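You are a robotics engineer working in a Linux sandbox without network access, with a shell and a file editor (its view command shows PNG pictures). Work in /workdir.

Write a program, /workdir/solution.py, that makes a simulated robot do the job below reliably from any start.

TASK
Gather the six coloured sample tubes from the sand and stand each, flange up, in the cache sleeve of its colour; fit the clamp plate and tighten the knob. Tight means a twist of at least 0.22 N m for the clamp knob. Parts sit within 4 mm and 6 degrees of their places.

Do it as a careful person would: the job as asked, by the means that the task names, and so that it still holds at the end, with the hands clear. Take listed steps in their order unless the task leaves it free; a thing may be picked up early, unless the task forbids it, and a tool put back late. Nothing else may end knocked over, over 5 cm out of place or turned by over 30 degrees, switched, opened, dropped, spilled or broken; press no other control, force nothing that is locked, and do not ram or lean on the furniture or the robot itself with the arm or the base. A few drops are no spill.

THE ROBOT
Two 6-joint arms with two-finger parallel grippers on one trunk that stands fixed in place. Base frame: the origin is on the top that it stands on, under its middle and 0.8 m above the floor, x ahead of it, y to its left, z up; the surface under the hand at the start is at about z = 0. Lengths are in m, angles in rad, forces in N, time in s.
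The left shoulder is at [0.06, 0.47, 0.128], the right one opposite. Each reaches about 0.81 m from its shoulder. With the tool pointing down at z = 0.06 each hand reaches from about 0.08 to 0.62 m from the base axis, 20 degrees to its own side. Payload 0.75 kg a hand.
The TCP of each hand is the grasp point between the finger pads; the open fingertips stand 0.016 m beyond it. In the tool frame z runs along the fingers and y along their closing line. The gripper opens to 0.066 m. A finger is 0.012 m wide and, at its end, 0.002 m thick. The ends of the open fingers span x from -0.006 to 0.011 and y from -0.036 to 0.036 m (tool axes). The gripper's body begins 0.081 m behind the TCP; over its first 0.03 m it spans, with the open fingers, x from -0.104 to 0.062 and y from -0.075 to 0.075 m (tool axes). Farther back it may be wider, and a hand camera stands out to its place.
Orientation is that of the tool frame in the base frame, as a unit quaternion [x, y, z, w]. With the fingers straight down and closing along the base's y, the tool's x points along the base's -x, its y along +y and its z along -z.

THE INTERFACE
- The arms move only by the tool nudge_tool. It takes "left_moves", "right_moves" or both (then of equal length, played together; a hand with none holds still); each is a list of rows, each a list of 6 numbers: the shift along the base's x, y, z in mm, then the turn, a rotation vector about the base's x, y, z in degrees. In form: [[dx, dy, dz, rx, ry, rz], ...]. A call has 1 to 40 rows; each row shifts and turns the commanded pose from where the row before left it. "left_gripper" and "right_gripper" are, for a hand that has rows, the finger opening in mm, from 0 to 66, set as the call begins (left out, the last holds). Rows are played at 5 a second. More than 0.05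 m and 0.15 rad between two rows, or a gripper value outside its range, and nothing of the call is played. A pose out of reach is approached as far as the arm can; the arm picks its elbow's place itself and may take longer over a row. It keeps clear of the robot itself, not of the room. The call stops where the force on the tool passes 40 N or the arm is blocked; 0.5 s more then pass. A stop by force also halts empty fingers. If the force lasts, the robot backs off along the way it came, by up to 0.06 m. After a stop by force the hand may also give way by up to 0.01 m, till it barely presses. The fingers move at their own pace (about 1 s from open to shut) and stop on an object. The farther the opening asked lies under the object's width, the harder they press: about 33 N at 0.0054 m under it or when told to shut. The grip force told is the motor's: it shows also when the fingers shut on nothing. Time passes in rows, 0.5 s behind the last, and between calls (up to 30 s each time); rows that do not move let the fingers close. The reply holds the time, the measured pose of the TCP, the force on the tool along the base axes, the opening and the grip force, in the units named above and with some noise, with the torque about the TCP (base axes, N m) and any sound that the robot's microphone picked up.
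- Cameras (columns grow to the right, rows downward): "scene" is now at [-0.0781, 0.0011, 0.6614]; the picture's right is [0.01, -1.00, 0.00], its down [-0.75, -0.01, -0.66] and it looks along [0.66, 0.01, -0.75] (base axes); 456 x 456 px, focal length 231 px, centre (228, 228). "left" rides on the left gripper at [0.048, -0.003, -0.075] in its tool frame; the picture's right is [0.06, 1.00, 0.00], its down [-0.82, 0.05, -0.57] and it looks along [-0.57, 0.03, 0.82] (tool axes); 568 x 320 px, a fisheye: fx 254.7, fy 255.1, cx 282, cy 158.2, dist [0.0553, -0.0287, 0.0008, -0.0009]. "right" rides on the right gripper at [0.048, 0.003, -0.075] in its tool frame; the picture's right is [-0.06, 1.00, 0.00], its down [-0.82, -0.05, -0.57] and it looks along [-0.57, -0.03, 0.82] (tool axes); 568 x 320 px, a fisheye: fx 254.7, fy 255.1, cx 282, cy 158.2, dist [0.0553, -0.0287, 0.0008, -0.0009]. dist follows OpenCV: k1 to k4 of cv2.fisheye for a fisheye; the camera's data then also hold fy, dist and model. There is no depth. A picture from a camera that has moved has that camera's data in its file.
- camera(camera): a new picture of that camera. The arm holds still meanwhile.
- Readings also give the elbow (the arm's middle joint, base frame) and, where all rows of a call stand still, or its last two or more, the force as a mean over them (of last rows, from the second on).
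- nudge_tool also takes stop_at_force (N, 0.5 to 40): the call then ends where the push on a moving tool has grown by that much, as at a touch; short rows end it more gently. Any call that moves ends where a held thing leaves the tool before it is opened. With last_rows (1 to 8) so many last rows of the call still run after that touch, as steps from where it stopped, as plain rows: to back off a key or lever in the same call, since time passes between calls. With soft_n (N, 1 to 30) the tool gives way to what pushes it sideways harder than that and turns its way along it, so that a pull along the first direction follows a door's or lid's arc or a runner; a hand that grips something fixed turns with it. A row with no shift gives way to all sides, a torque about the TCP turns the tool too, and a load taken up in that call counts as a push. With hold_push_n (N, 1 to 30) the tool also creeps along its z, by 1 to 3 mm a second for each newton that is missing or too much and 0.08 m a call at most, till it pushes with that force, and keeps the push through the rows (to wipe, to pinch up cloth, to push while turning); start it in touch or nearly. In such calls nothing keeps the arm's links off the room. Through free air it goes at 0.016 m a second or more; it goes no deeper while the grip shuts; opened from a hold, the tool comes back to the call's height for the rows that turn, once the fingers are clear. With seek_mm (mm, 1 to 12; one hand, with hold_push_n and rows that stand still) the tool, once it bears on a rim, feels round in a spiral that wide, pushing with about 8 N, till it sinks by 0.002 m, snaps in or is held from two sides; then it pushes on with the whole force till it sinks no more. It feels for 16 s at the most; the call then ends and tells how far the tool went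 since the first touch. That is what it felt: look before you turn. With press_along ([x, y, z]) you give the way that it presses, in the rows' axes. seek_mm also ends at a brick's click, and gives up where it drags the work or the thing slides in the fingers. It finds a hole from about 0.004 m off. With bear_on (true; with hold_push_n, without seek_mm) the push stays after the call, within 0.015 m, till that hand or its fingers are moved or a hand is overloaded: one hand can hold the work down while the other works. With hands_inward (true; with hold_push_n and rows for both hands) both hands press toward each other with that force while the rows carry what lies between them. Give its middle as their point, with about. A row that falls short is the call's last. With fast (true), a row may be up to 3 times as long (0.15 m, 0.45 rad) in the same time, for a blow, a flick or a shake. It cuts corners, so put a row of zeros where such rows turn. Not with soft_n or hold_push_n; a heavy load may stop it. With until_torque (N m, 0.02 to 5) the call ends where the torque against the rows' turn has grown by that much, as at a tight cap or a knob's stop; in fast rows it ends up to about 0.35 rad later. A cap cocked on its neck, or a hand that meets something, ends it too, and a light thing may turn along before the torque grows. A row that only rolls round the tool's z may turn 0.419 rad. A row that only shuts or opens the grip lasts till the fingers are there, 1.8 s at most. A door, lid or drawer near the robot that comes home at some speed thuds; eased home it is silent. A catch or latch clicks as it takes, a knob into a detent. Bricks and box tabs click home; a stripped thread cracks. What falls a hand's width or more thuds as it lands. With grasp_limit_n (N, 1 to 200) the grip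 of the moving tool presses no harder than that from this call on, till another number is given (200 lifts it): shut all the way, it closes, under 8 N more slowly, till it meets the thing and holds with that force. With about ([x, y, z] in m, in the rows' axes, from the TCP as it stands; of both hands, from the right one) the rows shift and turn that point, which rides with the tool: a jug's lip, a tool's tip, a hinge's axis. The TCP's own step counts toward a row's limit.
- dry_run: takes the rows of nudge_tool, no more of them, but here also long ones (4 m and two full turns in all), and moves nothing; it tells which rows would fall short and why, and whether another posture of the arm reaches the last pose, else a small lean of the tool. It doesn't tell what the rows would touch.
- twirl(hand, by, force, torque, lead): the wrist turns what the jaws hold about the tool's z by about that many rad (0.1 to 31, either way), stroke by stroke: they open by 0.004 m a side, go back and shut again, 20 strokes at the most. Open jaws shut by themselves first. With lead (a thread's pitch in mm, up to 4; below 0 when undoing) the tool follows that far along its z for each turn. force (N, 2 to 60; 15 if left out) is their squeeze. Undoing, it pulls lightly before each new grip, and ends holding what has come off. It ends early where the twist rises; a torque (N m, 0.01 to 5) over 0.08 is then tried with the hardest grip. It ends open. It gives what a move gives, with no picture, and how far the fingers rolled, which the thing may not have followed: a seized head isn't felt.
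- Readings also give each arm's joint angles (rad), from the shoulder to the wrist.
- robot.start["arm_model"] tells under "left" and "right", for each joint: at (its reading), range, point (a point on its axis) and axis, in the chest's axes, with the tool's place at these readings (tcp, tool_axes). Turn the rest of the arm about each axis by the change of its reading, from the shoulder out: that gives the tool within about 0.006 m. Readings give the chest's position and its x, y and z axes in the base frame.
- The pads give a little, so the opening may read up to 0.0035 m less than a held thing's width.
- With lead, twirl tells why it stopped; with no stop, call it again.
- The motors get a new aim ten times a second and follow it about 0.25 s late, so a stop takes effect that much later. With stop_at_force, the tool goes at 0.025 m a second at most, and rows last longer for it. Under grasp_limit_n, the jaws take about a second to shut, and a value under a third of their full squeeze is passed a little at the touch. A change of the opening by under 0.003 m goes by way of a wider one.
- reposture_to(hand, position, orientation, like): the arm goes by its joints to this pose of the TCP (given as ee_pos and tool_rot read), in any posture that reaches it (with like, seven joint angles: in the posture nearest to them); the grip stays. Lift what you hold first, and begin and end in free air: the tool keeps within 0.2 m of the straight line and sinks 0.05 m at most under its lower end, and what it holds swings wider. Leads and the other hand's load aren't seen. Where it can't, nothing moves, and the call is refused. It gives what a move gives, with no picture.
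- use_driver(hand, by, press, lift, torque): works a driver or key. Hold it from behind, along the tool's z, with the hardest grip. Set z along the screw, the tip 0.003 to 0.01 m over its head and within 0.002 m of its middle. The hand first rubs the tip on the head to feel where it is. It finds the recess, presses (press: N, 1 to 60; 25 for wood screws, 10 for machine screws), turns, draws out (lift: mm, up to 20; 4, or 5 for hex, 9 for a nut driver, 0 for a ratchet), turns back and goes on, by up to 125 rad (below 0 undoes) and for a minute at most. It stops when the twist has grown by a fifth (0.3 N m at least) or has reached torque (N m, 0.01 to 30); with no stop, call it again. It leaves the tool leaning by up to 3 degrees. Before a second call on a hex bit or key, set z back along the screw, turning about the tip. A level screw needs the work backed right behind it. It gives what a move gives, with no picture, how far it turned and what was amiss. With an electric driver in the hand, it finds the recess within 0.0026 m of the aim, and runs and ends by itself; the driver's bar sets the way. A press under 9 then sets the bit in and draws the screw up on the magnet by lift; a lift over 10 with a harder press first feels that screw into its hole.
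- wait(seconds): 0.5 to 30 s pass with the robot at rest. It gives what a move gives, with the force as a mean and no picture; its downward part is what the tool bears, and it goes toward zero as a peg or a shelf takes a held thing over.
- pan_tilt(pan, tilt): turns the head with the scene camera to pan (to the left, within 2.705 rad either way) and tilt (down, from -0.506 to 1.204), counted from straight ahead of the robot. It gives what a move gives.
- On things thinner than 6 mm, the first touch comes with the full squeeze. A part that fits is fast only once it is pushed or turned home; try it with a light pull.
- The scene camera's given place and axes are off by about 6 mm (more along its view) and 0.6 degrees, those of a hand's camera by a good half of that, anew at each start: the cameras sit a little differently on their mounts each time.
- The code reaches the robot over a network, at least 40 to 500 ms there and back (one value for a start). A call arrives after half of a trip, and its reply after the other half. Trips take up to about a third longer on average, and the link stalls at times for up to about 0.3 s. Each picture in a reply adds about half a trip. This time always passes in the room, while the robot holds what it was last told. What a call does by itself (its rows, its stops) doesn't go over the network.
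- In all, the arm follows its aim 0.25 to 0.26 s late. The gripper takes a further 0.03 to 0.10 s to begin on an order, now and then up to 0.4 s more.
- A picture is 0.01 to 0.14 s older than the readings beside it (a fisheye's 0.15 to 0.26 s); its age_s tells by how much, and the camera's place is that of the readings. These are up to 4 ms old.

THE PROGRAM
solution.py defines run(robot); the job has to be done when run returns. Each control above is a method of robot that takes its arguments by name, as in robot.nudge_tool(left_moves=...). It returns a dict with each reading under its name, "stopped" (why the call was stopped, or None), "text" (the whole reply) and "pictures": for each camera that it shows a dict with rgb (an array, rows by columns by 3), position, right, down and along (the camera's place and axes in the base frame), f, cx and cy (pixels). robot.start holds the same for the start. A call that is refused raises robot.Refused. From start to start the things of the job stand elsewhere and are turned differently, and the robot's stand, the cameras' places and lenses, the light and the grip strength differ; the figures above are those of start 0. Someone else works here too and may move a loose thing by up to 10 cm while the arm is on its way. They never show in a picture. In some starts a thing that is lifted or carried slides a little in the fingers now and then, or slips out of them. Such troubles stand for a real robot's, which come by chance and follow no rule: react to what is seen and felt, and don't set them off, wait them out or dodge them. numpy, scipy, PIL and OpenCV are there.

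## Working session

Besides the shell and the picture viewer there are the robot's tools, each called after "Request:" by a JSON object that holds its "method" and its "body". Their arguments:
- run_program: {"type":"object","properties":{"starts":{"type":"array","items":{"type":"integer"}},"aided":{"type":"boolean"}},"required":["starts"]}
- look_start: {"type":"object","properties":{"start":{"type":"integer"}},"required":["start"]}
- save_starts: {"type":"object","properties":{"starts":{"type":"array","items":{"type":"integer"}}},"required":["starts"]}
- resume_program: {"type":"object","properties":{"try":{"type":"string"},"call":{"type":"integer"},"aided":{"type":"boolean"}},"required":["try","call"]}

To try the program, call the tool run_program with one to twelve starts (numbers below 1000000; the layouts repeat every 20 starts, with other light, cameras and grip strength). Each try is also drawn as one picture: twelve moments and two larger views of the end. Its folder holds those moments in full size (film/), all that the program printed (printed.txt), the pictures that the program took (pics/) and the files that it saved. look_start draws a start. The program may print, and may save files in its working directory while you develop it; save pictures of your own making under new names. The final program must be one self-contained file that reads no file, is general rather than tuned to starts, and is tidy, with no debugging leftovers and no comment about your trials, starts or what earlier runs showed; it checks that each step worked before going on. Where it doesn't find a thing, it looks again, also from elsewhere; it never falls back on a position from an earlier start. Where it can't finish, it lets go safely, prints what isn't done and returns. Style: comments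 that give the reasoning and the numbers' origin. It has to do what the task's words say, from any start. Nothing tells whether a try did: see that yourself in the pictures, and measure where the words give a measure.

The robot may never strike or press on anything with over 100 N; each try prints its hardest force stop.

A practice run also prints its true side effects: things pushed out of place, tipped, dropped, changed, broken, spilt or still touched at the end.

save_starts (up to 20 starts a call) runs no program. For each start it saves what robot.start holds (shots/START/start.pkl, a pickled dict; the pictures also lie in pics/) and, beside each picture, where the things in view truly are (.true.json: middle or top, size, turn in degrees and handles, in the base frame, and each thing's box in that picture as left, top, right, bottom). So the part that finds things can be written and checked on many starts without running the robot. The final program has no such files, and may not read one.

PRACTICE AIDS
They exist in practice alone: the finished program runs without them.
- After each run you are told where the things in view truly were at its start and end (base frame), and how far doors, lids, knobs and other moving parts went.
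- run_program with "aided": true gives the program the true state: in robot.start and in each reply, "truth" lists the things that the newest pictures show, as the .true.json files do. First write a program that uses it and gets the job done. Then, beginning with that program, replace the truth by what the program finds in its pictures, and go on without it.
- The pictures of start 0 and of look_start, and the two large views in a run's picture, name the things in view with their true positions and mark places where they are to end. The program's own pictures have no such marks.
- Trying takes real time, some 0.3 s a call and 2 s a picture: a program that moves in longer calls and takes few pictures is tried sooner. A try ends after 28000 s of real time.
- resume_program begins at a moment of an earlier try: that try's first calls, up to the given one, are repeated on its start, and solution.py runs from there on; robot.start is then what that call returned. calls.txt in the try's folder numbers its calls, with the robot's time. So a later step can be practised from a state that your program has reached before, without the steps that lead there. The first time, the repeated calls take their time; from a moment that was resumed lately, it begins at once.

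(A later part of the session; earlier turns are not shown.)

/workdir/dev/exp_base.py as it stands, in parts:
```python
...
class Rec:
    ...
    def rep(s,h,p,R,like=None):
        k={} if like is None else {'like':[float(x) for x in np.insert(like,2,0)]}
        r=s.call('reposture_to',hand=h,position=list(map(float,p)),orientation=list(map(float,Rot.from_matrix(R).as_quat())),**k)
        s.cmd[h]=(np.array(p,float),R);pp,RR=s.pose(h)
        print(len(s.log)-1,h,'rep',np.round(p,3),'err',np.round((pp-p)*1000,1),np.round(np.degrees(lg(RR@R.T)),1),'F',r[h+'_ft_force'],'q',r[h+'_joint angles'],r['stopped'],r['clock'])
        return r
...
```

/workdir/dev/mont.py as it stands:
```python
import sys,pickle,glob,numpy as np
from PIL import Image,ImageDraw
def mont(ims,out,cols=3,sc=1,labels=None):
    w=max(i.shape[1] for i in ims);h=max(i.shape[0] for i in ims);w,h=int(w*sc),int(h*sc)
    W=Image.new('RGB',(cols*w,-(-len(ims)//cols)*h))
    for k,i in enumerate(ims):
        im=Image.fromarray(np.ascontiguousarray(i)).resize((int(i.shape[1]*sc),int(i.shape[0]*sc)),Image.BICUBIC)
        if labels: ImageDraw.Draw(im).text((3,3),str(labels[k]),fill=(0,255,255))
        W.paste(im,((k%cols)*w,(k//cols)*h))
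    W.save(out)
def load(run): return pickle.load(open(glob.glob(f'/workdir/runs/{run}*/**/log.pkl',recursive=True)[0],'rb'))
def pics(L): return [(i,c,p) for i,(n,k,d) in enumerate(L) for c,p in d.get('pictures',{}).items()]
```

```bash
mkdir -p /workdir/src && cd /workdir/src && cat > a_geometry.py <<'EOF'
import itertools
import math

import cv2
import numpy as np
from scipy.spatial import ConvexHull
from scipy.spatial.transform import Rotation

MM = 0.001
DEG = math.pi / 180
UP = np.array([0.0, 0.0, 1.0])


class Trouble(Exception):
    """A step did not work; the caller may look again and retry."""


# ---------------------------------------------------------------- poses (4 x 4 matrices)

def unit(v):
    return np.asarray(v, float) / (np.linalg.norm(v) + 1e-12)


def turn(v):
    """Rotation matrix of a rotation vector."""
    x, y, z = v
    a = math.sqrt(x * x + y * y + z * z) + 1e-12
    k = np.array([[0, -z, y], [z, 0, -x], [-y, x, 0]]) / a
    return np.eye(3) + math.sin(a) * k + (1 - math.cos(a)) * k @ k


def rotvec(rot):
    return Rotation.from_matrix(rot).as_rotvec()


def pose(rot=np.eye(3), at=(0, 0, 0)):
    T = np.eye(4)
    T[:3, :3], T[:3, 3] = rot, at
    return T


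def inverse(T):
    return pose(T[:3, :3].T, -T[:3, 3] @ T[:3, :3])


def apply(T, points):
    return np.asarray(points) @ T[:3, :3].T + T[:3, 3]


def shift(x=0.0, y=0.0, z=0.0):
    return pose(at=(x, y, z))


def spin(angle):
    return pose(turn((0, 0, angle)))


def small(d):
    """The pose made of a shift d[:3] and a rotation vector d[3:6]."""
    return pose(turn(d[3:6]), d[:3])


def frame(z, x, at=(0, 0, 0)):
    """The pose with this z axis and its x axis as near to x as can be."""
    z = unit(z)
    x = unit(x - z * np.dot(x, z))
    return pose(np.c_[x, np.cross(z, x), z], at)


def heading(azimuth, pitch=0.0):
    """Unit vector along an azimuth, dipping under the horizon by pitch."""
    return np.array([math.cos(azimuth) * math.cos(pitch), math.sin(azimuth) * math.cos(pitch), -math.sin(pitch)])


def aimed(azimuth, pitch, at=(0, 0, 0)):
    """Tool pose along heading(azimuth, pitch), jaws closing level, hand camera underneath."""
    return frame(heading(azimuth, pitch), heading(azimuth, pitch + 90 * DEG), at)


def between(A, B, part):
    return pose(turn(part * rotvec(B[:3, :3] @ A[:3, :3].T)) @ A[:3, :3], A[:3, 3] + part * (B[:3, 3] - A[:3, 3]))


def lean(T):
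    """Angle between a pose's z axis and the vertical."""
    return math.acos(np.clip(T[2, 2], -1, 1))


def ramp(x, zero, one):
    return np.clip((x - zero) / (one - zero), 0, 1)


# ---------------------------------------------------------------- the arms

# Links and ranges of robot.start["arm_model"], turned back to zero angles. The ranges are cut by
# 0.1 to 0.2 rad for the joints' zero errors, and the wrist keeps 0.3 rad from its straight,
# singular posture, through which nudge_tool does not follow.
SIDE = {"left": 1, "right": -1}
UPPER_ARM, FOREARM, HAND = np.array([0.0595, 0.0, 0.3]), 0.3, 0.1998
LOW = np.array([0.0, -1.7, 0.50, -2.8, 0.30, -2.75])
HIGH = np.array([1.9, 1.12, 2.9, 2.8, 2.10, 2.75])


def shoulder(hand):
    return np.array([0.06, 0.47 * SIDE[hand], 0.128])


def forward(hand, q):
    """Tool pose, elbow and wrist centre at the joint angles q."""
    s = SIDE[hand]
    base = turn((0, 0, -s * q[0]))
    elbow = shoulder(hand) + base @ turn((0, q[1], 0)) @ UPPER_ARM
    rot = base @ turn((0, q[1] + q[2], 0))
    wrist = elbow + FOREARM * rot[:, 2]
    rot = rot @ turn((0, 0, -s * q[3])) @ turn((0, q[4], 0)) @ turn((0, 0, -s * q[5]))
    return pose(rot, wrist + HAND * rot[:, 2]), elbow, wrist


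def tool_at(hand, q):
    return forward(hand, q)[0]


def solve(hand, T, slack=0.0):
    """Joint angles for a tool pose (elbow up, wrist bent down), or None if out of range."""
    s = SIDE[hand]
    w = T[:3, 3] - HAND * T[:3, 2] - shoulder(hand)
    upper, kink = np.linalg.norm(UPPER_ARM), math.atan2(UPPER_ARM[0], UPPER_ARM[2])
    c = (w @ w - upper ** 2 - FOREARM ** 2) / (2 * upper * FOREARM)
    if abs(c) > 1:
        return None
    bend, azimuth = math.acos(c), math.atan2(w[1], w[0])
    q2 = (math.atan2(math.hypot(w[0], w[1]), w[2]) - kink
          - math.atan2(FOREARM * math.sin(bend), upper + FOREARM * c))
    m = (turn((0, 0, azimuth)) @ turn((0, q2 + bend + kink, 0))).T @ T[:3, :3]
    q = np.array([-s * azimuth, q2, bend + kink, -s * math.atan2(m[1, 2], m[0, 2]),
                  math.acos(np.clip(m[2, 2], -1, 1)), -s * math.atan2(m[2, 1], -m[2, 0])])
    return q if np.all((q >= LOW - slack) & (q <= HIGH + slack)) else None


def leeway(q):
    """How far the nearest joint is from the end of its working range."""
    return min((q - LOW).min(), (HIGH - q).min())


class Hull:
    """Convex piece of the gripper, from boxes (x0, x1, y0, y1, z) in mm that it is stretched over."""

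    def __init__(self, *sections):
        self.corners = MM * np.array([(x, y, s[4]) for s in sections for x in s[:2] for y in s[2:4]], float)
        self.planes = np.unique(ConvexHull(self.corners).equations.round(6), axis=0)

    def distance(self, points):
        return (points @ self.planes[:, :3].T + self.planes[:, 3]).max(1)

    def cuts(self, origin, points):
        """Which of the lines from origin to the points pass through the piece."""
        start = self.planes[:, :3] @ origin + self.planes[:, 3]
        rate = (points - origin) @ self.planes[:, :3].T + 1e-12
        t = -start / rate
        return np.where(rate < 0, t, 0).max(1, initial=0) < np.where(rate > 0, t, 1).min(1, initial=1)


# The gripper in tool axes: the task's figures, completed from side views by the other hand's camera.
FINGERS = {s: Hull((-6, 11, 0, 3 * s, 16), (-27, 33, 0, 28 * s, -47), (-21, 21, 0, 30 * s, -73)) for s in (1, -1)}
HOUSING = [Hull((-23, 23, -76, 76, -73), (-23, 23, -76, 76, -101)),
           Hull((20, 64, -10, 10, -73), (20, 64, -10, 10, -97)),
           Hull((-115, -35, -28, 28, -96), (-115, -35, -28, 28, -140)),
           Hull((-38, 38, -38, 38, -101), (-38, 38, -38, 38, -225))]


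def gripper(T, opening):
    """The gripper's pieces with their poses."""
    return [(FINGERS[s], T @ shift(y=s * opening / 2)) for s in (1, -1)] + [(h, T) for h in HOUSING]


def beads(a, b, radius):
    """Balls (x, y, z, radius) that fill a rod from a to b."""
    n = 2 + int(np.linalg.norm(np.subtract(b, a)) / (0.9 * radius))
    return np.c_[np.linspace(a, b, n), np.full(n, radius)]


def moved(T, balls):
    return np.c_[apply(T, balls[:, :3]), balls[:, 3]]


def gap(balls, others):
    if not len(balls) or not len(others):
        return 1.0
    square = (balls[:, :3] ** 2).sum(1)[:, None] + (others[:, :3] ** 2).sum(1) - 2 * balls[:, :3] @ others[:, :3].T
    return (np.sqrt(np.maximum(square, 0)) - balls[:, 3:] - others[:, 3]).min()


def arm_balls(hand, q, opening):
    """A whole arm as an obstacle for the other one."""
    T, elbow, wrist = forward(hand, q)
    y = opening / 2
    rods = [((0, s * y, 0.01), (0, s * (y + 0.014), -0.04), 0.018) for s in (1, -1)]
    rods += [((0, -y - 0.014, -0.055), (0, y + 0.014, -0.055), 0.033), ((0, -0.06, -0.087), (0, 0.06, -0.087), 0.03),
             ((0.05, 0, -0.085), (-0.09, 0, -0.12), 0.034), ((0, 0, -0.1), (0, 0, -0.2), 0.05)]
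    return np.vstack([moved(T, np.vstack([beads(*r) for r in rods])),
                      beads(wrist, elbow, 0.045), beads(elbow, shoulder(hand), 0.05)])
EOF
cat > b_things.py <<'EOF'


# ---------------------------------------------------------------- the things, as stacks of cones

COLOURS = ["green", "blue", "purple", "red", "orange", "yellow"]  # the sleeves' order round the post
PAINTS = COLOURS + ["grey", "dark", "hole"]


class Shape:
    """Cut cones along z: (x, y, z0, z1, r0, r1) in mm, paint, and the weight of their edges in a fit."""

    def __init__(self, parts):
        self.size = MM * np.array([p[:6] for p in parts], float)
        self.paint = np.array([PAINTS.index(p[6]) for p in parts])
        self.weight = np.array([p[7] for p in parts], float)

    def points(self, part, along, angle):
        x, y, z0, z1, r0, r1 = self.size[part].T
        r = r0 + along * (r1 - r0)
        return np.c_[x + r * np.cos(angle), y + r * np.sin(angle), z0 + along * (z1 - z0)]

    def cast(self, eye, rays):
        """Distance to the first part that each ray meets (9 m for none), and that part."""
        x, y, z0, z1, r0, r1 = self.size.T
        slope = (r1 - r0) / (z1 - z0)
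        ox, oy, r = eye[0] - x, eye[1] - y, r0 + slope * (eye[2] - z0)
        dx, dy, dz = rays[:, :1], rays[:, 1:2], rays[:, 2:] + 1e-12
        a, b = dx * dx + dy * dy - (slope * dz) ** 2 + 1e-12, dx * ox + dy * oy - r * slope * dz
        root = b * b - a * (ox * ox + oy * oy - r * r)
        t = (-b - np.sqrt(np.maximum(root, 0))) / a
        z = eye[2] + t * dz
        t = np.where((root > 0) & (t > 0) & (z >= z0) & (z <= z1), t, 9.0)
        for level, radius in ((z0, r0), (z1, r1)):
            u = (level - eye[2]) / dz
            t = np.where((u > 0) & (u < t) & ((ox + u * dx) ** 2 + (oy + u * dy) ** 2 <= radius ** 2), u, t)
        return t.min(1), t.argmin(1)

    def outline(self, eye, density):
        """Samples (part, along, angle, is a flank) on rims and flanks, density of them per radian of view."""
        rows = [np.zeros((0, 4))]
        for k in np.flatnonzero(self.weight):
            x, y, z0, z1, r0, r1 = self.size[k]
            view = eye - (x, y, (z0 + z1) / 2)
            per_m, aside = density / np.linalg.norm(view), math.hypot(view[0], view[1]) + 1e-9
            for end, r in ((0, r0), (1, r1))[int(z1 - z0 < 0.3 * MM):]:
                n = int(np.clip(2 * math.pi * r * per_m, 10, 160))
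                rows.append(np.c_[np.full(n, k), np.full(n, end), np.arange(n) * 2 * math.pi / n, np.zeros(n)])
            c = (r0 + (r1 - r0) * (eye[2] - z0) / (z1 - z0)) / aside
            n = int((z1 - z0) * per_m * aside / np.linalg.norm(view))
            for s in (1, -1) if abs(c) < 1 and n else ():
                angle = math.atan2(view[1], view[0]) + s * math.acos(c)
                rows.append(np.c_[np.full(n, k), (np.arange(n) + 0.5) / n, np.full(n, angle), np.ones(n)])
        part, along, angle, flank = np.vstack(rows).T
        return part.astype(int), along, angle, flank


# Sizes were measured by fitting these shapes to hand camera pictures, with the plate's 150 mm as the scale.
# The cache's origin is on the sand under the post, its x axis points to the green sleeve.
RING, FLOOR, MOUTH, SHOULDER, STUD_TOP = 60 * MM, 30 * MM, 147.8 * MM, 221 * MM, 267 * MM
SLEEVES = {c: RING * heading(i * 60 * DEG) for i, c in enumerate(COLOURS)}
CACHE = Shape([part for c, (x, y, _) in ((c, at / MM) for c, at in SLEEVES.items())
               for part in ((x, y, 128.4, 147.8, 17.2, 17.2, c, 1), (x, y, 34.9, 128.4, 14.4, 14.4, "grey", 0.5),
                            (x, y, 30, 34.9, 18.8, 18.8, c, 0.5))]
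              + [(0, 0, 30, 221, 6, 6, "grey", 0.5), (0, 0, 221, 267, 3.6, 3.6, "grey", 0.5)])
# A tube's origin is its tip, and z points to the flange.
TUBE_LENGTH = 195 * MM
TUBES = {c: Shape([(0, 0, 0, 4, 8, 11, "grey", 0.5), (0, 0, 4, 18, 11, 11, "grey", 0.7),
                   (0, 0, 18, 24, 9.5, 9.5, "dark", 0.7), (0, 0, 24, 116, 10, 10, c, 1),
                   (0, 0, 116, 130, 9.5, 9.5, "dark", 0.7), (0, 0, 130, 143, 13.5, 13.5, c, 1),
                   (0, 0, 143, 148, 9.5, 9.5, "dark", 0), (0, 0, 148, 151, 13, 13, "grey", 0),
                   (0, 0, 151, 168, 13.5, 13.5, c, 1), (0, 0, 168, 183, 13, 13, "grey", 0.5),
                   (0, 0, 183, 195, 13, 20.5, "grey", 0.3)]) for c in COLOURS}
# The origins of plate and knob are the middles of their undersides.
PLATE_HEIGHT, KNOB_HEIGHT = 20 * MM, 24 * MM
PLATE = Shape([(0, 0, 0, 3.7, 75, 75, "yellow", 1), (0, 0, 3.7, 20, 15, 15, "yellow", 1),
               (0, 0, 20, 20.1, 4.5, 4.5, "hole", 1)])
KNOB = Shape([(0, 0, 0, 24, 19.5, 19.5, "dark", 1), (0, 0, 24, 24.1, 4, 4, "hole", 1)])
SHAPES = {**TUBES, "plate": PLATE, "knob": KNOB}


def disc_balls(x, y, z, radius, ball):
    rings = np.arange(radius - ball, -ball / 2, -1.6 * ball)
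    return np.array([(x + r * math.cos(a), y + r * math.sin(a), z, ball) for r in rings
                     for a in np.linspace(0, 2 * math.pi, 1 + int(5 * abs(r) / ball), endpoint=False)])


# The same things as balls, for keeping clear of them. The cache's foot spans three circles.
FOOT = [(0, 0, 0.085), (0, 0.1675, 0.030), (-0.082, 0.087, 0.022)]
FOOT_BALLS = np.vstack([disc_balls(*(a + k * np.subtract(b, a))[:2], 0.015, a[2] + k * (b[2] - a[2]), 0.015)
                        for a, b, k in ((FOOT[0], FOOT[1], 0), (FOOT[0], FOOT[1], 0.6), (FOOT[0], FOOT[1], 1),
                                        (FOOT[2], FOOT[0], 0), (FOOT[2], FOOT[0], 0.3), (FOOT[2], FOOT[1], 0.4))])
SLEEVE_BALLS = {c: np.vstack([beads(at + FLOOR * UP, at + (MOUTH - 0.015) * UP, 0.017),
                              disc_balls(at[0], at[1], MOUTH - 0.005, 0.018, 0.005)]) for c, at in SLEEVES.items()}
POST_BALLS = beads(FLOOR * UP, (STUD_TOP - 0.005) * UP, 0.0065)
TUBE_BALLS = np.vstack([beads(0.011 * UP, 0.125 * UP, 0.011), beads(0.135 * UP, 0.18 * UP, 0.014),
                        disc_balls(0, 0, 0.190, 0.021, 0.005)])
BALLS = {**{c: TUBE_BALLS for c in COLOURS},
         "plate": np.vstack([disc_balls(0, 0, -0.002, 0.076, 0.006), disc_balls(0, 0, 0.012, 0.016, 0.008)]),
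         "knob": np.vstack([disc_balls(0, 0, z, 0.021, 0.007) for z in (0.007, 0.017)])}
EOF
cat > c_vision.py <<'EOF'


# ---------------------------------------------------------------- pictures

# Per paint: hue, the hue errors that count fully and not at all, the saturations that count not at all
# and fully. The sand shares the hue of orange, so that one needs the most saturation.
HUES = {"red": (356, 9, 15, 0.35, 0.55), "orange": (28, 10, 15, 0.50, 0.65), "yellow": (52, 10, 16, 0.30, 0.50),
        "green": (130, 30, 45, 0.20, 0.40), "blue": (220, 14, 22, 0.35, 0.55), "purple": (275, 24, 34, 0.25, 0.45)}


def likeness(rgb):
    """For each of PAINTS, how much each colour looks like it (0 to 1)."""
    hsv = cv2.cvtColor(np.ascontiguousarray(rgb, np.float32).reshape(-1, 1, 3), cv2.COLOR_RGB2HSV)
    h, s, v = np.moveaxis(hsv.reshape(rgb.shape), -1, 0)

    def off(hue):
        return np.abs((h - hue + 180) % 360 - 180)

    maps = [ramp(off(hue), none, full) * ramp(s, s0, s1) * ramp(v, 0.10, 0.22)
            for hue, full, none, s0, s1 in (HUES[c] for c in COLOURS)]
    grey = np.where(off(30) < 45, ramp(s, 0.32, 0.14), ramp(s, 0.5, 0.3)) * ramp(v, 0.15, 0.3)
    return np.stack(maps + [grey, ramp(v, 0.62, 0.35) * ramp(s * v, 0.22, 0.12), ramp(v, 0.7, 0.4)]).astype(np.float32)


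def sample(image, uv):
    flat = np.asarray(uv, np.float32).reshape(-1, uv.shape[-2], 2)
    values = cv2.remap(image, flat, None, cv2.INTER_LINEAR, borderMode=cv2.BORDER_REPLICATE)
    return values.reshape(uv.shape[:-1] + image.shape[2:])


class Lens:
    """Pinhole or fisheye projection between camera axes and pixels."""

    def __init__(self, data):
        self.focal = np.array([data["f"], data.get("fy", data["f"])])
        self.centre = np.array([data["cx"], data["cy"]])
        self.bend = np.r_[np.asarray(data["dist"])[::-1], 1.0] if "dist" in data else None
        self.size = np.array(data["rgb"].shape[1::-1])

    def pixels(self, points):
        if self.bend is None:
            return self.centre + self.focal * points[..., :2] / np.maximum(points[..., 2:], 1e-3)
        r = np.linalg.norm(points[..., :2], axis=-1, keepdims=True) + 1e-12
        angle = np.arctan2(r, points[..., 2:])
        return self.centre + self.focal * points[..., :2] / r * angle * np.polyval(self.bend, angle ** 2)

    def rays(self, uv):
        xy = (uv - self.centre) / self.focal
        r = np.linalg.norm(xy, axis=-1, keepdims=True) + 1e-12
        angle = np.arctan(r)
        if self.bend is not None:
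            for _ in range(6):
                angle = r / np.polyval(self.bend, angle ** 2)
        return np.concatenate([np.sin(angle) * xy / r, np.cos(angle)], -1)

    def shows(self, points, border=3):
        """Which points fall into the picture; a fisheye's corners are black from 60 degrees off its axis."""
        uv = self.pixels(points)
        ahead = points[..., 2] > 0.5 * np.linalg.norm(points, axis=-1)
        return ahead & np.all((uv > border) & (uv < self.size - 1 - border), -1)


def told_pose(data):
    return pose(np.c_[data["right"], data["down"], data["along"]], data["position"])


def hidden(pieces, eye, points):
    """Which points the gripper pieces hide from the eye."""
    mask = np.zeros(len(points), bool)
    for hull, T in pieces:
        back = inverse(T)
        mask |= hull.cuts(apply(back, eye), apply(back, points))
    return mask


def first_hit(bodies, eye, rays):
    """Distance, paint and body (-1 for none) that each ray meets first among the (shape, pose) bodies."""
    far, paint, body = np.full(len(rays), 9.0), np.full(len(rays), -1), np.full(len(rays), -1)
    for i, (shape, T) in enumerate(bodies):
        t, part = shape.cast(apply(inverse(T), eye), rays @ T[:3, :3])
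        nearer = t < far
        far[nearer], paint[nearer], body[nearer] = t[nearer], shape.paint[part[nearer]], i
    return far, paint, body


class Picture:
    """A picture with the best guess of its camera's pose and the gripper pieces that may be in the way."""

    def __init__(self, data, camera, pieces):
        self.lens, self.camera, self.pieces = Lens(data), camera, pieces
        self.rgb = data["rgb"].astype(np.float32) / 255
        self.like = likeness(self.rgb)

    def look_from(self, camera):
        """Correct the camera's pose; the grippers keep their places in the picture."""
        change = camera @ inverse(self.camera)
        self.camera, self.pieces = camera, [(hull, change @ T) for hull, T in self.pieces]

    def pixels(self, points):
        return self.lens.pixels(apply(inverse(self.camera), points))

    def rays(self, uv):
        return self.lens.rays(uv) @ self.camera[:3, :3].T

    def sees(self, points, bodies=(), depth=3 * MM):
        """Which points are in the picture and at most depth behind the surface of a body."""
        eye = self.camera[:3, 3]
        ok = self.lens.shows(apply(inverse(self.camera), points))
        ok[ok] = ~hidden(self.pieces, eye, points[ok])
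        far = np.linalg.norm(points[ok] - eye, axis=1)
        ok[ok] = first_hit(bodies, eye, (points[ok] - eye) / far[:, None])[0] > far - depth
        return ok


class Edges:
    """Points on one body's outline where the paint changes, each with the three likeliest edges near it."""

    def __init__(self, picture, bodies, index, reach):
        shape, T = bodies[index]
        eye = picture.camera[:3, 3]
        part, along, angle, flank = shape.outline(apply(inverse(T), eye), picture.lens.focal[0] / 2.5)
        local = shape.points(part, along, angle)
        keep = picture.sees(apply(T, local), bodies)
        part, along, angle, flank, local = (a[keep] for a in (part, along, angle, flank, local))
        uv = picture.pixels(apply(T, local))
        tangent = picture.pixels(apply(T, shape.points(part, along + flank * 1e-3, angle + (1 - flank) * 1e-3))) - uv
        tangent /= np.linalg.norm(tangent, axis=1, keepdims=True) + 1e-12
        normal = np.c_[tangent[:, 1], -tangent[:, 0]]
        # An edge is of use only with one paint for 1.5 px on either side of it.
        a2, a, b, b2 = (first_hit(bodies, eye, picture.rays(uv + e * normal))[1] for e in (-1.5, -0.3, 0.3, 1.5))
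        own = shape.paint[part]
        normal[b == own] *= -1
        keep = (a != b) & (a == a2) & (b == b2) & ((a == own) | (b == own))
        beyond = np.where(b == own, a, b)[keep]
        self.local, self.uv, self.normal = local[keep], uv[keep], normal[keep]
        self.weight, self.paint, self.free = shape.weight[part[keep]], own[keep], beyond < 0
        self.offset = self.score = np.zeros((0, 3))
        if keep.any():
            self.search(picture, tangent[keep], beyond, reach)

    def search(self, picture, tangent, beyond, reach):
        """Score each peak of contrast along the normals by the paints 2 px before and behind it."""
        s = np.arange(-reach - 2, reach + 2.01, 0.5)
        line = self.uv[:, None] + s[:, None] * self.normal[:, None]
        profile = sum(sample(picture.rgb, line + e * tangent[:, None]) for e in (-1, 0, 1)) / 3
        like, rows = likeness(profile), np.arange(len(line))
        inner, outer = like[self.paint, rows], np.where(self.free[:, None], 1, like[beyond, rows])
        g = np.linalg.norm(profile[:, 2:] - profile[:, :-2], axis=2)
        g = (g[:, :-2] + 2 * g[:, 1:-1] + g[:, 2:]) / 4
        g0, g1, g2 = g[:, 1:-3], g[:, 2:-2], g[:, 3:-1]
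        # A colour has to end at its edge; grey may go on as bright sand, and a hole lies in a dark knob.
        ends = np.array([1.0] * len(COLOURS) + [0.8, 0.8, 0.0])[self.paint, None]
        score = (((g1 > g0) & (g1 >= g2)) * g1 / (g1 + 0.05) * (0.05 + inner[:, :-8])
                 * (1.05 - ends * inner[:, 8:]) * (0.3 + 0.7 * outer[:, 8:]))
        offset = s[4:-4] + np.clip(0.25 * (g0 - g2) / np.minimum(g0 - 2 * g1 + g2, -1e-6), -0.5, 0.5)
        best = np.argsort(-score, 1)[:, :3]
        self.offset, self.score = np.take_along_axis(offset, best, 1), np.take_along_axis(score, best, 1)

    def match(self, at, blur):
        """The offset that each point is drawn to from at, and how firmly."""
        p = self.score * np.exp(-0.5 * ((self.offset - at[:, None]) / blur) ** 2)
        total = p.sum(1)
        return (p * self.offset).sum(1) / (total + 1e-12), self.weight * total / (total + 0.1)


class Fit:
    """Least squares fit of outlines to a picture's edges.

    place(x) gives the camera's pose and the (shape, pose) bodies for the unknowns x, which are drawn to zero
    with the standard deviations spread. The first count bodies are fitted, the rest only hide things.
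    Each body has one more unknown, the width by which blur and glare swell its outline.
    """

    def __init__(self, picture, place, spread, count=1, reaches=(10, 6, 3, 3)):
        n = len(spread)
        prior = np.diag(np.r_[spread, [0.5] * count] ** -2.0)
        x = np.zeros(n + count)
        for reach in reaches:
            camera, bodies = place(x[:n])
            picture.look_from(camera)
            edges = [Edges(picture, bodies, i, reach) for i in range(count)]
            slopes = [np.zeros((len(e.uv), n + count)) for e in edges]
            for k in range(n):
                camera, bodies = place(x[:n] + 1e-5 * np.eye(n)[k])
                for e, J, (_, T) in zip(edges, slopes, bodies):
                    uv = picture.lens.pixels(apply(inverse(camera) @ T, e.local))
                    J[:, k] = ((uv - e.uv) * e.normal).sum(1) / 1e-5
            for i, (e, J) in enumerate(zip(edges, slopes)):
                J[:, n + i] = e.free
            start = np.r_[x[:n], np.zeros(count)]
            for blur in np.geomspace(reach / 2, max(0.7, reach / 6), 8):
                info, pull = np.zeros_like(prior), np.zeros(n + count)
                for e, J in zip(edges, slopes):
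                    target, weight = e.match(J @ (x - start), blur)
                    # Neighbouring points err alike, so five of them count as one.
                    weighted = J.T * weight / (5 * blur ** 2)
                    info += weighted @ J
                    pull += weighted @ (target + J @ start)
                x = np.linalg.solve(info + prior, pull)
        self.x = x[:n]
        self.camera, self.bodies = place(self.x)
        picture.look_from(self.camera)
        self.covariance = np.linalg.inv(info + prior)[:n, :n]
        # Per body: how many outline points found their edge, and which share of those in view that is.
        self.found = [e.match(J @ (x - start), 0.8)[1].sum() for e, J in zip(edges, slopes)]
        self.share = [found / (e.weight.sum() + 5) for found, e in zip(self.found, edges)]


def paint_samples(shape, step=4 * MM):
    """Points on a tube's axis with the paint that covers them."""
    z = np.arange(step / 2, shape.size[:, 3].max(), step)
    return np.outer(z, UP), shape.paint[np.searchsorted(shape.size[:, 3], z)]


def swing_onto(picture, bodies, span=60):
    """Turn the camera by up to span pixels, so that the bodies' colours fall on the picture's."""
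    v, u = np.mgrid[0:picture.lens.size[1]:2, 0:picture.lens.size[0]:2]
    uv = np.stack([u, v], -1).reshape(-1, 2).astype(float)
    paint = first_hit(bodies, picture.camera[:3, 3], picture.rays(uv))[1].reshape(u.shape)
    pad, total = span // 2, np.zeros((span + 1, span + 1))
    for i in range(len(COLOURS)):
        mask = (paint == i).astype(np.float32)
        image = np.pad(picture.like[i, ::2, ::2], pad)
        template = 1.5 * mask - 0.5 * cv2.dilate(mask, np.ones((5, 5)))
        total += cv2.matchTemplate(image, template, cv2.TM_CCORR) / (mask.sum() + 30)
    coloured = ((paint >= 0) & (paint < len(COLOURS))).ravel()
    if coloured.any():
        middle = uv[coloured].mean(0)
        seen = middle + 2 * (np.array(np.unravel_index(total.argmax(), total.shape))[::-1] - pad)
        picture.look_from(picture.camera @ pose(turn(np.cross(*picture.lens.rays(np.array([seen, middle]))))))


class Plan:
    """The picture redrawn as seen from above, for things at height z within the arms' working area."""

    CELL = 2.5 * MM

    def __init__(self, picture, z, bodies=()):
        x, y = np.meshgrid(np.arange(0.08, 0.8, self.CELL), np.arange(-0.58, 0.58, self.CELL), indexing="ij")
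        self.points = np.stack([x, y, np.full_like(x, z)], -1)
        self.uv = picture.pixels(self.points)
        coarse = self.points[::2, ::2]
        seen = picture.sees(coarse.reshape(-1, 3), bodies).reshape(coarse.shape[:2])
        self.seen = np.kron(seen, np.ones((2, 2)))[:x.shape[0], :x.shape[1]].astype(np.float32)
        self.picture = picture

    def paint(self, name):
        return sample(self.picture.like[PAINTS.index(name)], self.uv) * self.seen

    def best(self, score):
        return self.points[np.unravel_index(score.argmax(), score.shape)], score.max()

    @classmethod
    def stencil(cls, radius):
        n = int(radius / cls.CELL)
        return np.mgrid[-n:n + 1, -n:n + 1] * cls.CELL


def spot_cache(picture):
    """Rough pose of the cache, where the six collars' colours form their ring, and the match (0 to 1)."""
    plan = Plan(picture, MOUTH - 8 * MM)
    x, y = Plan.stencil(0.035)
    inner, outer = np.hypot(x, y) < 0.017, (np.hypot(x, y) > 0.026) & (np.hypot(x, y) < 0.035)
    blob = (inner / inner.sum() - outer / outer.sum()).astype(np.float32)
    maps = {c: np.clip(cv2.filter2D(plan.paint(c), -1, blob), 0, 0.6) for c in COLOURS}
    options = []
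    for yaw in np.arange(0, 360, 4) * DEG:
        cells = {c: np.round(apply(spin(yaw), at)[:2] / Plan.CELL).astype(int) for c, at in SLEEVES.items()}
        at, score = plan.best(sum(np.roll(maps[c], -cells[c], (0, 1)) for c in COLOURS) / 3.6)
        options.append((score, shift(at[0], at[1]) @ spin(yaw)))
    return max(options, key=lambda o: o[0])[::-1]


def lying(x, y, yaw):
    """A tube with its middle at x, y: it rests on its 11 mm tip and 20.5 mm flange, so it rises by 3 degrees."""
    return frame(heading(yaw, -3 * DEG), -UP, (x, y, 16 * MM)) @ shift(z=-TUBE_LENGTH / 2)


def spot_tube(plan, colour):
    """Rough pose of a lying tube, by the outline of its coloured stretches, and the match (0 to 1)."""
    x, y = Plan.stencil(0.105)
    shape, image, options = TUBES[colour], plan.paint(colour), []
    for yaw in np.arange(0, 360, 4) * DEG:
        along = x * math.cos(yaw) + y * math.sin(yaw) + TUBE_LENGTH / 2
        aside = np.abs(y * math.cos(yaw) - x * math.sin(yaw))
        mask = sum((along > z0) & (along < z1) & (aside < r)
                   for (_, _, z0, z1, r, _), paint in zip(shape.size, shape.paint) if PAINTS[paint] == colour)
        around = (along > 0) & (along < TUBE_LENGTH) & (aside < 0.024) & (mask == 0)
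        at, score = plan.best(cv2.filter2D(image, -1, (mask / mask.sum() - around / around.sum()).astype(np.float32)))
        options.append((score, lying(at[0], at[1], yaw)))
    return max(options, key=lambda o: o[0])[::-1]


def spot_disc(plan, paint, radius):
    """Rough pose of a round thing of one paint in the plan's plane, and the match (0 to 1)."""
    r = np.hypot(*Plan.stencil(radius + 0.015))
    inner, outer = r < radius, (r > radius + 0.005) & (r < radius + 0.015)
    at, score = plan.best(cv2.filter2D(plan.paint(paint), -1, (inner / inner.sum() - outer / outer.sum()).astype(np.float32)))
    return shift(*at), score


def fit_thing(picture, shape, guess, spread, others=(), reaches=(10, 6, 3, 3)):
    """Pose of one thing with the camera's pose taken as known. spread: shifts in m along the base's axes,
    then turns about them round the thing's middle."""
    middle = shift(*apply(guess, shape.size[:, 3].max() / 2 * UP))
    camera = picture.camera
    return Fit(picture, lambda x: (camera, [(shape, middle @ small(x) @ inverse(middle) @ guess), *others]),
               spread, 1, reaches)


def fit_camera(picture, bodies, spread, reaches=(10, 6, 3, 3)):
    """Pose of the camera from the first body, whose pose is taken as known."""
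    camera = picture.camera
    return Fit(picture, lambda x: (camera @ small(x), bodies), np.repeat(spread, 3), 1, reaches)
EOF
cat > ../dev/dbg.py <<'EOF'
import sys,pickle,glob,json,time
sys.path.insert(0,'/workdir/dev')
from mont import *
for _f in sorted(glob.glob('/workdir/src/[a-y]_*.py')): exec(compile(open(_f).read(),_f,'exec'))
np.set_printoptions(precision=4,suppress=True,linewidth=200)
def overlay(pic,bodies,sc=3,count=None,flip=True,crop=True):
    im=cv2.resize((pic.rgb*255).astype(np.uint8),None,fx=sc,fy=sc,interpolation=cv2.INTER_CUBIC);U=[]
    for i in range(count or len(bodies)):
        E=Edges(pic,bodies,i,3);w=E.match(np.zeros(len(E.uv)),.8)[1]/E.weight;U.append(E.uv)
        for u,ww in zip(E.uv,w): cv2.circle(im,tuple(np.round((u+.5)*sc-.5).astype(int).tolist()),1,(0,255,255) if ww>.5 else (255,0,255),-1)
    U=np.vstack(U)
    if crop and len(U):
        a=np.maximum((U.min(0)-20)*sc,0).astype(int);b=((U.max(0)+20)*sc).astype(int);im=im[a[1]:b[1],a[0]:b[0]]
    return im[::-1,::-1] if flip and pic.lens.bend is not None else im
def truth_tube(t):
    a=math.radians(t['yaw']-90);b=math.radians(t['tilt'])
    return np.array(t['centre']),a
EOF
cd ../dev; cat > t.py <<'EOF'
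exec(open('dbg.py').read())
ims=[]
for s in range(20):
    d=pickle.load(open(f'../shots/{s}/start.pkl','rb'));tr={t['name']:t for t in json.load(open(f'../shots/{s}/pics/000_scene.true.json'))['things']}
    pieces=[p for h in SIDE for p in gripper(tool_at(h,np.array(d[h+'_joint angles'])[[0,1,3,4,5,6]]),.066)]
    data=d['pictures']['scene'];pic=Picture(data,told_pose(data),pieces);t0=time.time()
    C,sc=spot_cache(pic)
    f=fit_thing(pic,CACHE,C,[.01,.01,1e-5,1e-5,1e-5,.1],reaches=(4,3,2));C=f.bodies[0][1]
    pl=np.array(tr['clamp plate']['centre']);Ct=pl-[0,.1675,.054]
    out=f"{s} cache {sc:.2f} {f.share[0]:.2f} {((C[:3,3]-Ct)*1000).round()[:2]} {math.degrees(rotvec(C[:3,:3])[2]):.1f}"
    P,sc=spot_disc(Plan(pic,.048,[(CACHE,C)]),'yellow',.075);out+=f' plate {sc:.2f} {((P[:3,3]-pl)*1000).round()[:2]}'
    K,sc=spot_disc(Plan(pic,.045,[(CACHE,C)]),'dark',.02);out+=f" knob {sc:.2f} {((K[:3,3]-tr['clamp knob']['centre'])*1000).round()[:2]} |"
    plan=Plan(pic,.018,[(CACHE,C),(PLATE,P)]);B=[(CACHE,C)]
    for c in COLOURS:
        T,sc=spot_tube(plan,c);m,yaw=truth_tube(tr[c+' sample tube'])
        fs=[fit_thing(pic,TUBES[c],g,[.006,.006,1e-5,1e-5,1e-5,.06],reaches=(3,2)) for g in (T,shift(*apply(T,.096*UP))@spin(math.pi)@shift(*-apply(T,.096*UP))@T)]
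        T=max(fs,key=lambda f:f.found[0]).bodies[0][1];B.append((TUBES[c],T))
        e=(math.degrees(math.atan2(T[1,2],T[0,2])-yaw)+180)%360-180
        out+=f" {c[0]} {sc:.2f} {fs[0].share[0]:.2f}/{fs[1].share[0]:.2f} {np.linalg.norm(apply(T,.0975*UP)-m)*1000:.0f} {e:.0f};"
    print(out,round(time.time()-t0,1))
EOF
python3 t.py
```

```text
0 cache 0.92 0.71 [1. 2.] 0.3 plate 0.84 [-4. -2.] knob 0.64 [ -89. -585.] | g 0.73 0.76/0.49 2 -1; b 0.54 0.61/0.45 4 0; p 0.51 0.60/0.54 13 180; r 0.68 0.71/0.45 1 1; o 0.39 0.52/0.47 2 1; y 0.57 0.63/0.42 5 -0; 14.1
1 cache 0.93 0.67 [-0.  3.] 0.2 plate 0.96 [-4.  3.] knob 0.71 [ 471. -202.] | g 0.70 0.71/0.47 4 -1; b 0.61 0.59/0.45 1 -0; p 0.66 0.65/0.56 6 -1; r 0.65 0.69/0.47 5 1; o 0.34 0.31/0.35 251 34; y 0.63 0.69/0.44 3 0; 12.9
2 cache 0.89 0.66 [  8. -11.] -0.8 plate 0.79 [  6. -12.] knob 0.80 [213. 130.] | g 0.62 0.66/0.46 15 -0; b 0.47 0.41/0.54 21 -1; p 0.60 0.61/0.61 19 180; r 0.58 0.69/0.49 11 2; o 0.41 0.34/0.33 280 -62; y 0.64 0.50/0.63 24 -1; 13.7
3 cache 0.77 0.66 [-2.  1.] 0.4 plate 0.85 [-6. -2.] knob 0.60 [ 38. 475.] | g 0.57 0.67/0.53 4 -1; b 0.36 0.43/0.43 286 68; p 0.52 0.59/0.59 2 -179; r 0.63 0.70/0.53 4 1; o 0.32 0.33/0.28 300 127; y 0.46 0.40/0.52 5 2; 14.0
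4 cache 0.90 0.72 [10.  6.] 0.2 plate 0.96 [6. 5.] knob 0.70 [ 471. -632.] | g 0.69 0.72/0.49 8 -1; b 0.49 0.61/0.43 15 -0; p 0.63 0.57/0.63 11 -0; r 0.60 0.67/0.47 8 0; o 0.31 0.37/0.36 259 34; y 0.59 0.43/0.62 18 0; 14.2
5 cache 0.88 0.71 [14.  8.] -0.2 plate 0.85 [14.  8.] knob 0.64 [ -79. -507.] | g 0.74 0.75/0.51 18 -1; b 0.58 0.59/0.39 18 -1; p 0.59 0.60/0.54 21 -178; r 0.66 0.66/0.49 14 1; o 0.33 0.56/0.42 13 1; y 0.53 0.40/0.62 19 -0; 13.8
6 cache 0.84 0.66 [-8.  6.] 0.3 plate 0.87 [-11.   3.] knob 0.71 [ -99. -515.] | g 0.69 0.68/0.47 10 -1; b 0.49 0.39/0.62 5 -1; p 0.55 0.55/0.54 9 180; r 0.69 0.67/0.49 11 1; o 0.35 0.28/0.33 293 -60; y 0.53 0.37/0.62 2 1; 14.2
7 cache 0.73 0.70 [5. 0.] -0.2 plate 0.96 [4. 0.] knob 0.62 [ -89. -587.] | g 0.75 0.77/0.46 2 -0; b 0.63 0.64/0.42 7 -1; p 0.68 0.66/0.50 7 -0; r 0.70 0.69/0.47 1 0; o 0.46 0.64/0.44 4 0; y 0.63 0.72/0.45 8 -0; 13.1
8 cache 0.75 0.67 [ 3. -2.] -0.4 plate 0.91 [ 1. -2.] knob 0.77 [ 421. -462.] | g 0.63 0.65/0.46 5 -2; b 0.51 0.41/0.52 7 -1; p 0.65 0.62/0.56 10 -179; r 0.60 0.66/0.53 2 0; o 0.38 0.38/0.37 279 121; y 0.62 0.41/0.61 7 -1; 13.0
9 cache 0.84 0.76 [16. -7.] -0.5 plate 0.95 [16. -7.] knob 0.72 [471. 525.] | g 0.54 0.68/0.46 15 -1; b 0.47 0.40/0.57 25 -1; p 0.66 0.59/0.64 21 -1; r 0.60 0.61/0.50 11 1; o 0.27 0.35/0.47 280 36; y 0.57 0.46/0.57 28 -1; 14.0
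10 cache 0.66 0.58 [6. 2.] -0.1 plate 0.53 [ 1. -2.] knob 0.79 [ -82. -515.] | g 0.56 0.63/0.41 7 -0; b 0.29 0.34/0.49 14 -0; p 0.55 0.58/0.51 6 -179; r 0.65 0.59/0.46 6 1; o 0.43 0.27/0.27 273 -59; y 0.57 0.43/0.61 18 -0; 13.3
11 cache 0.88 0.74 [15.  0.] 0.0 plate 0.87 [14. -2.] knob 0.64 [ -74. -522.] | g 0.73 0.75/0.54 14 -1; b 0.57 0.44/0.57 23 -1; p 0.56 0.55/0.59 15 -179; r 0.66 0.69/0.53 13 1; o 0.37 0.60/0.44 14 -0; y 0.58 0.66/0.48 23 -0; 13.9
12 cache 0.91 0.70 [-4.  2.] 0.4 plate 0.81 [-6.  0.] knob 0.70 [ -97. -585.] | g 0.68 0.70/0.46 5 -0; b 0.53 0.41/0.55 4 -0; p 0.62 0.60/0.60 4 -179; r 0.65 0.66/0.49 6 1; o 0.31 0.36/0.38 282 -48; y 0.55 0.45/0.60 6 -0; 14.3
13 cache 0.90 0.72 [-4.  8.] 0.4 plate 0.90 [-6.  5.] knob 0.63 [-297. -462.] | g 0.72 0.72/0.49 4 -1; b 0.58 0.50/0.63 5 -0; p 0.62 0.60/0.62 5 -178; r 0.65 0.72/0.53 8 1; o 0.39 0.57/0.41 7 1; y 0.61 0.54/0.59 9 -1; 15.1
14 cache 0.92 0.68 [ 3. -3.] 0.7 plate 0.91 [ 1. -7.] knob 0.72 [ -87. -520.] | g 0.66 0.72/0.46 9 -1; b 0.51 0.59/0.44 11 -1; p 0.63 0.61/0.63 9 -179; r 0.65 0.70/0.54 6 2; o 0.45 0.37/0.39 282 -60; y 0.64 0.65/0.40 9 0; 13.2
15 cache 0.92 0.68 [-12.  15.] 0.3 plate 0.83 [-14.  15.] knob 0.71 [-297. -452.] | g 0.73 0.72/0.45 17 -2; b 0.58 0.62/0.45 22 -0; p 0.57 0.48/0.52 18 -178; r 0.64 0.66/0.50 22 2; o 0.27 0.41/0.40 22 1; y 0.61 0.42/0.63 27 -0; 13.2
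16 cache 0.94 0.70 [13. -3.] 0.8 plate 0.90 [ 9. -2.] knob 0.73 [ -79. -595.] | g 0.70 0.72/0.43 8 -1; b 0.54 0.62/0.43 21 1; p 0.66 0.56/0.63 12 -0; r 0.64 0.63/0.44 9 1; o 0.39 0.56/0.38 13 0; y 0.61 0.39/0.64 26 0; 13.1
17 cache 0.74 0.64 [0. 4.] -0.2 plate 0.93 [1. 0.] knob 0.74 [ -92. -502.] | g 0.69 0.70/0.46 6 -2; b 0.59 0.63/0.43 7 -0; p 0.63 0.59/0.61 6 -179; r 0.68 0.66/0.47 8 0; o 0.38 0.41/0.36 568 54; y 0.62 0.43/0.64 9 -1; 12.9
18 cache 0.77 0.69 [-3.  1.] 0.4 plate 0.91 [-6. -2.] knob 0.69 [ 103. -632.] | g 0.72 0.69/0.45 3 -0; b 0.59 0.61/0.43 2 -1; p 0.65 0.65/0.49 3 -1; r 0.68 0.64/0.47 5 1; o 0.40 0.43/0.40 285 127; y 0.57 0.69/0.43 1 0; 15.7
19 cache 0.82 0.69 [ 1. -7.] 0.2 plate 0.92 [ -1. -10.] knob 0.74 [ -92. -520.] | g 0.79 0.75/0.50 9 -1; b 0.68 0.68/0.46 8 -0; p 0.67 0.63/0.52 11 -1; r 0.70 0.70/0.49 7 1; o 0.50 0.59/0.43 6 0; y 0.65 0.72/0.46 7 -1; 13.5
```

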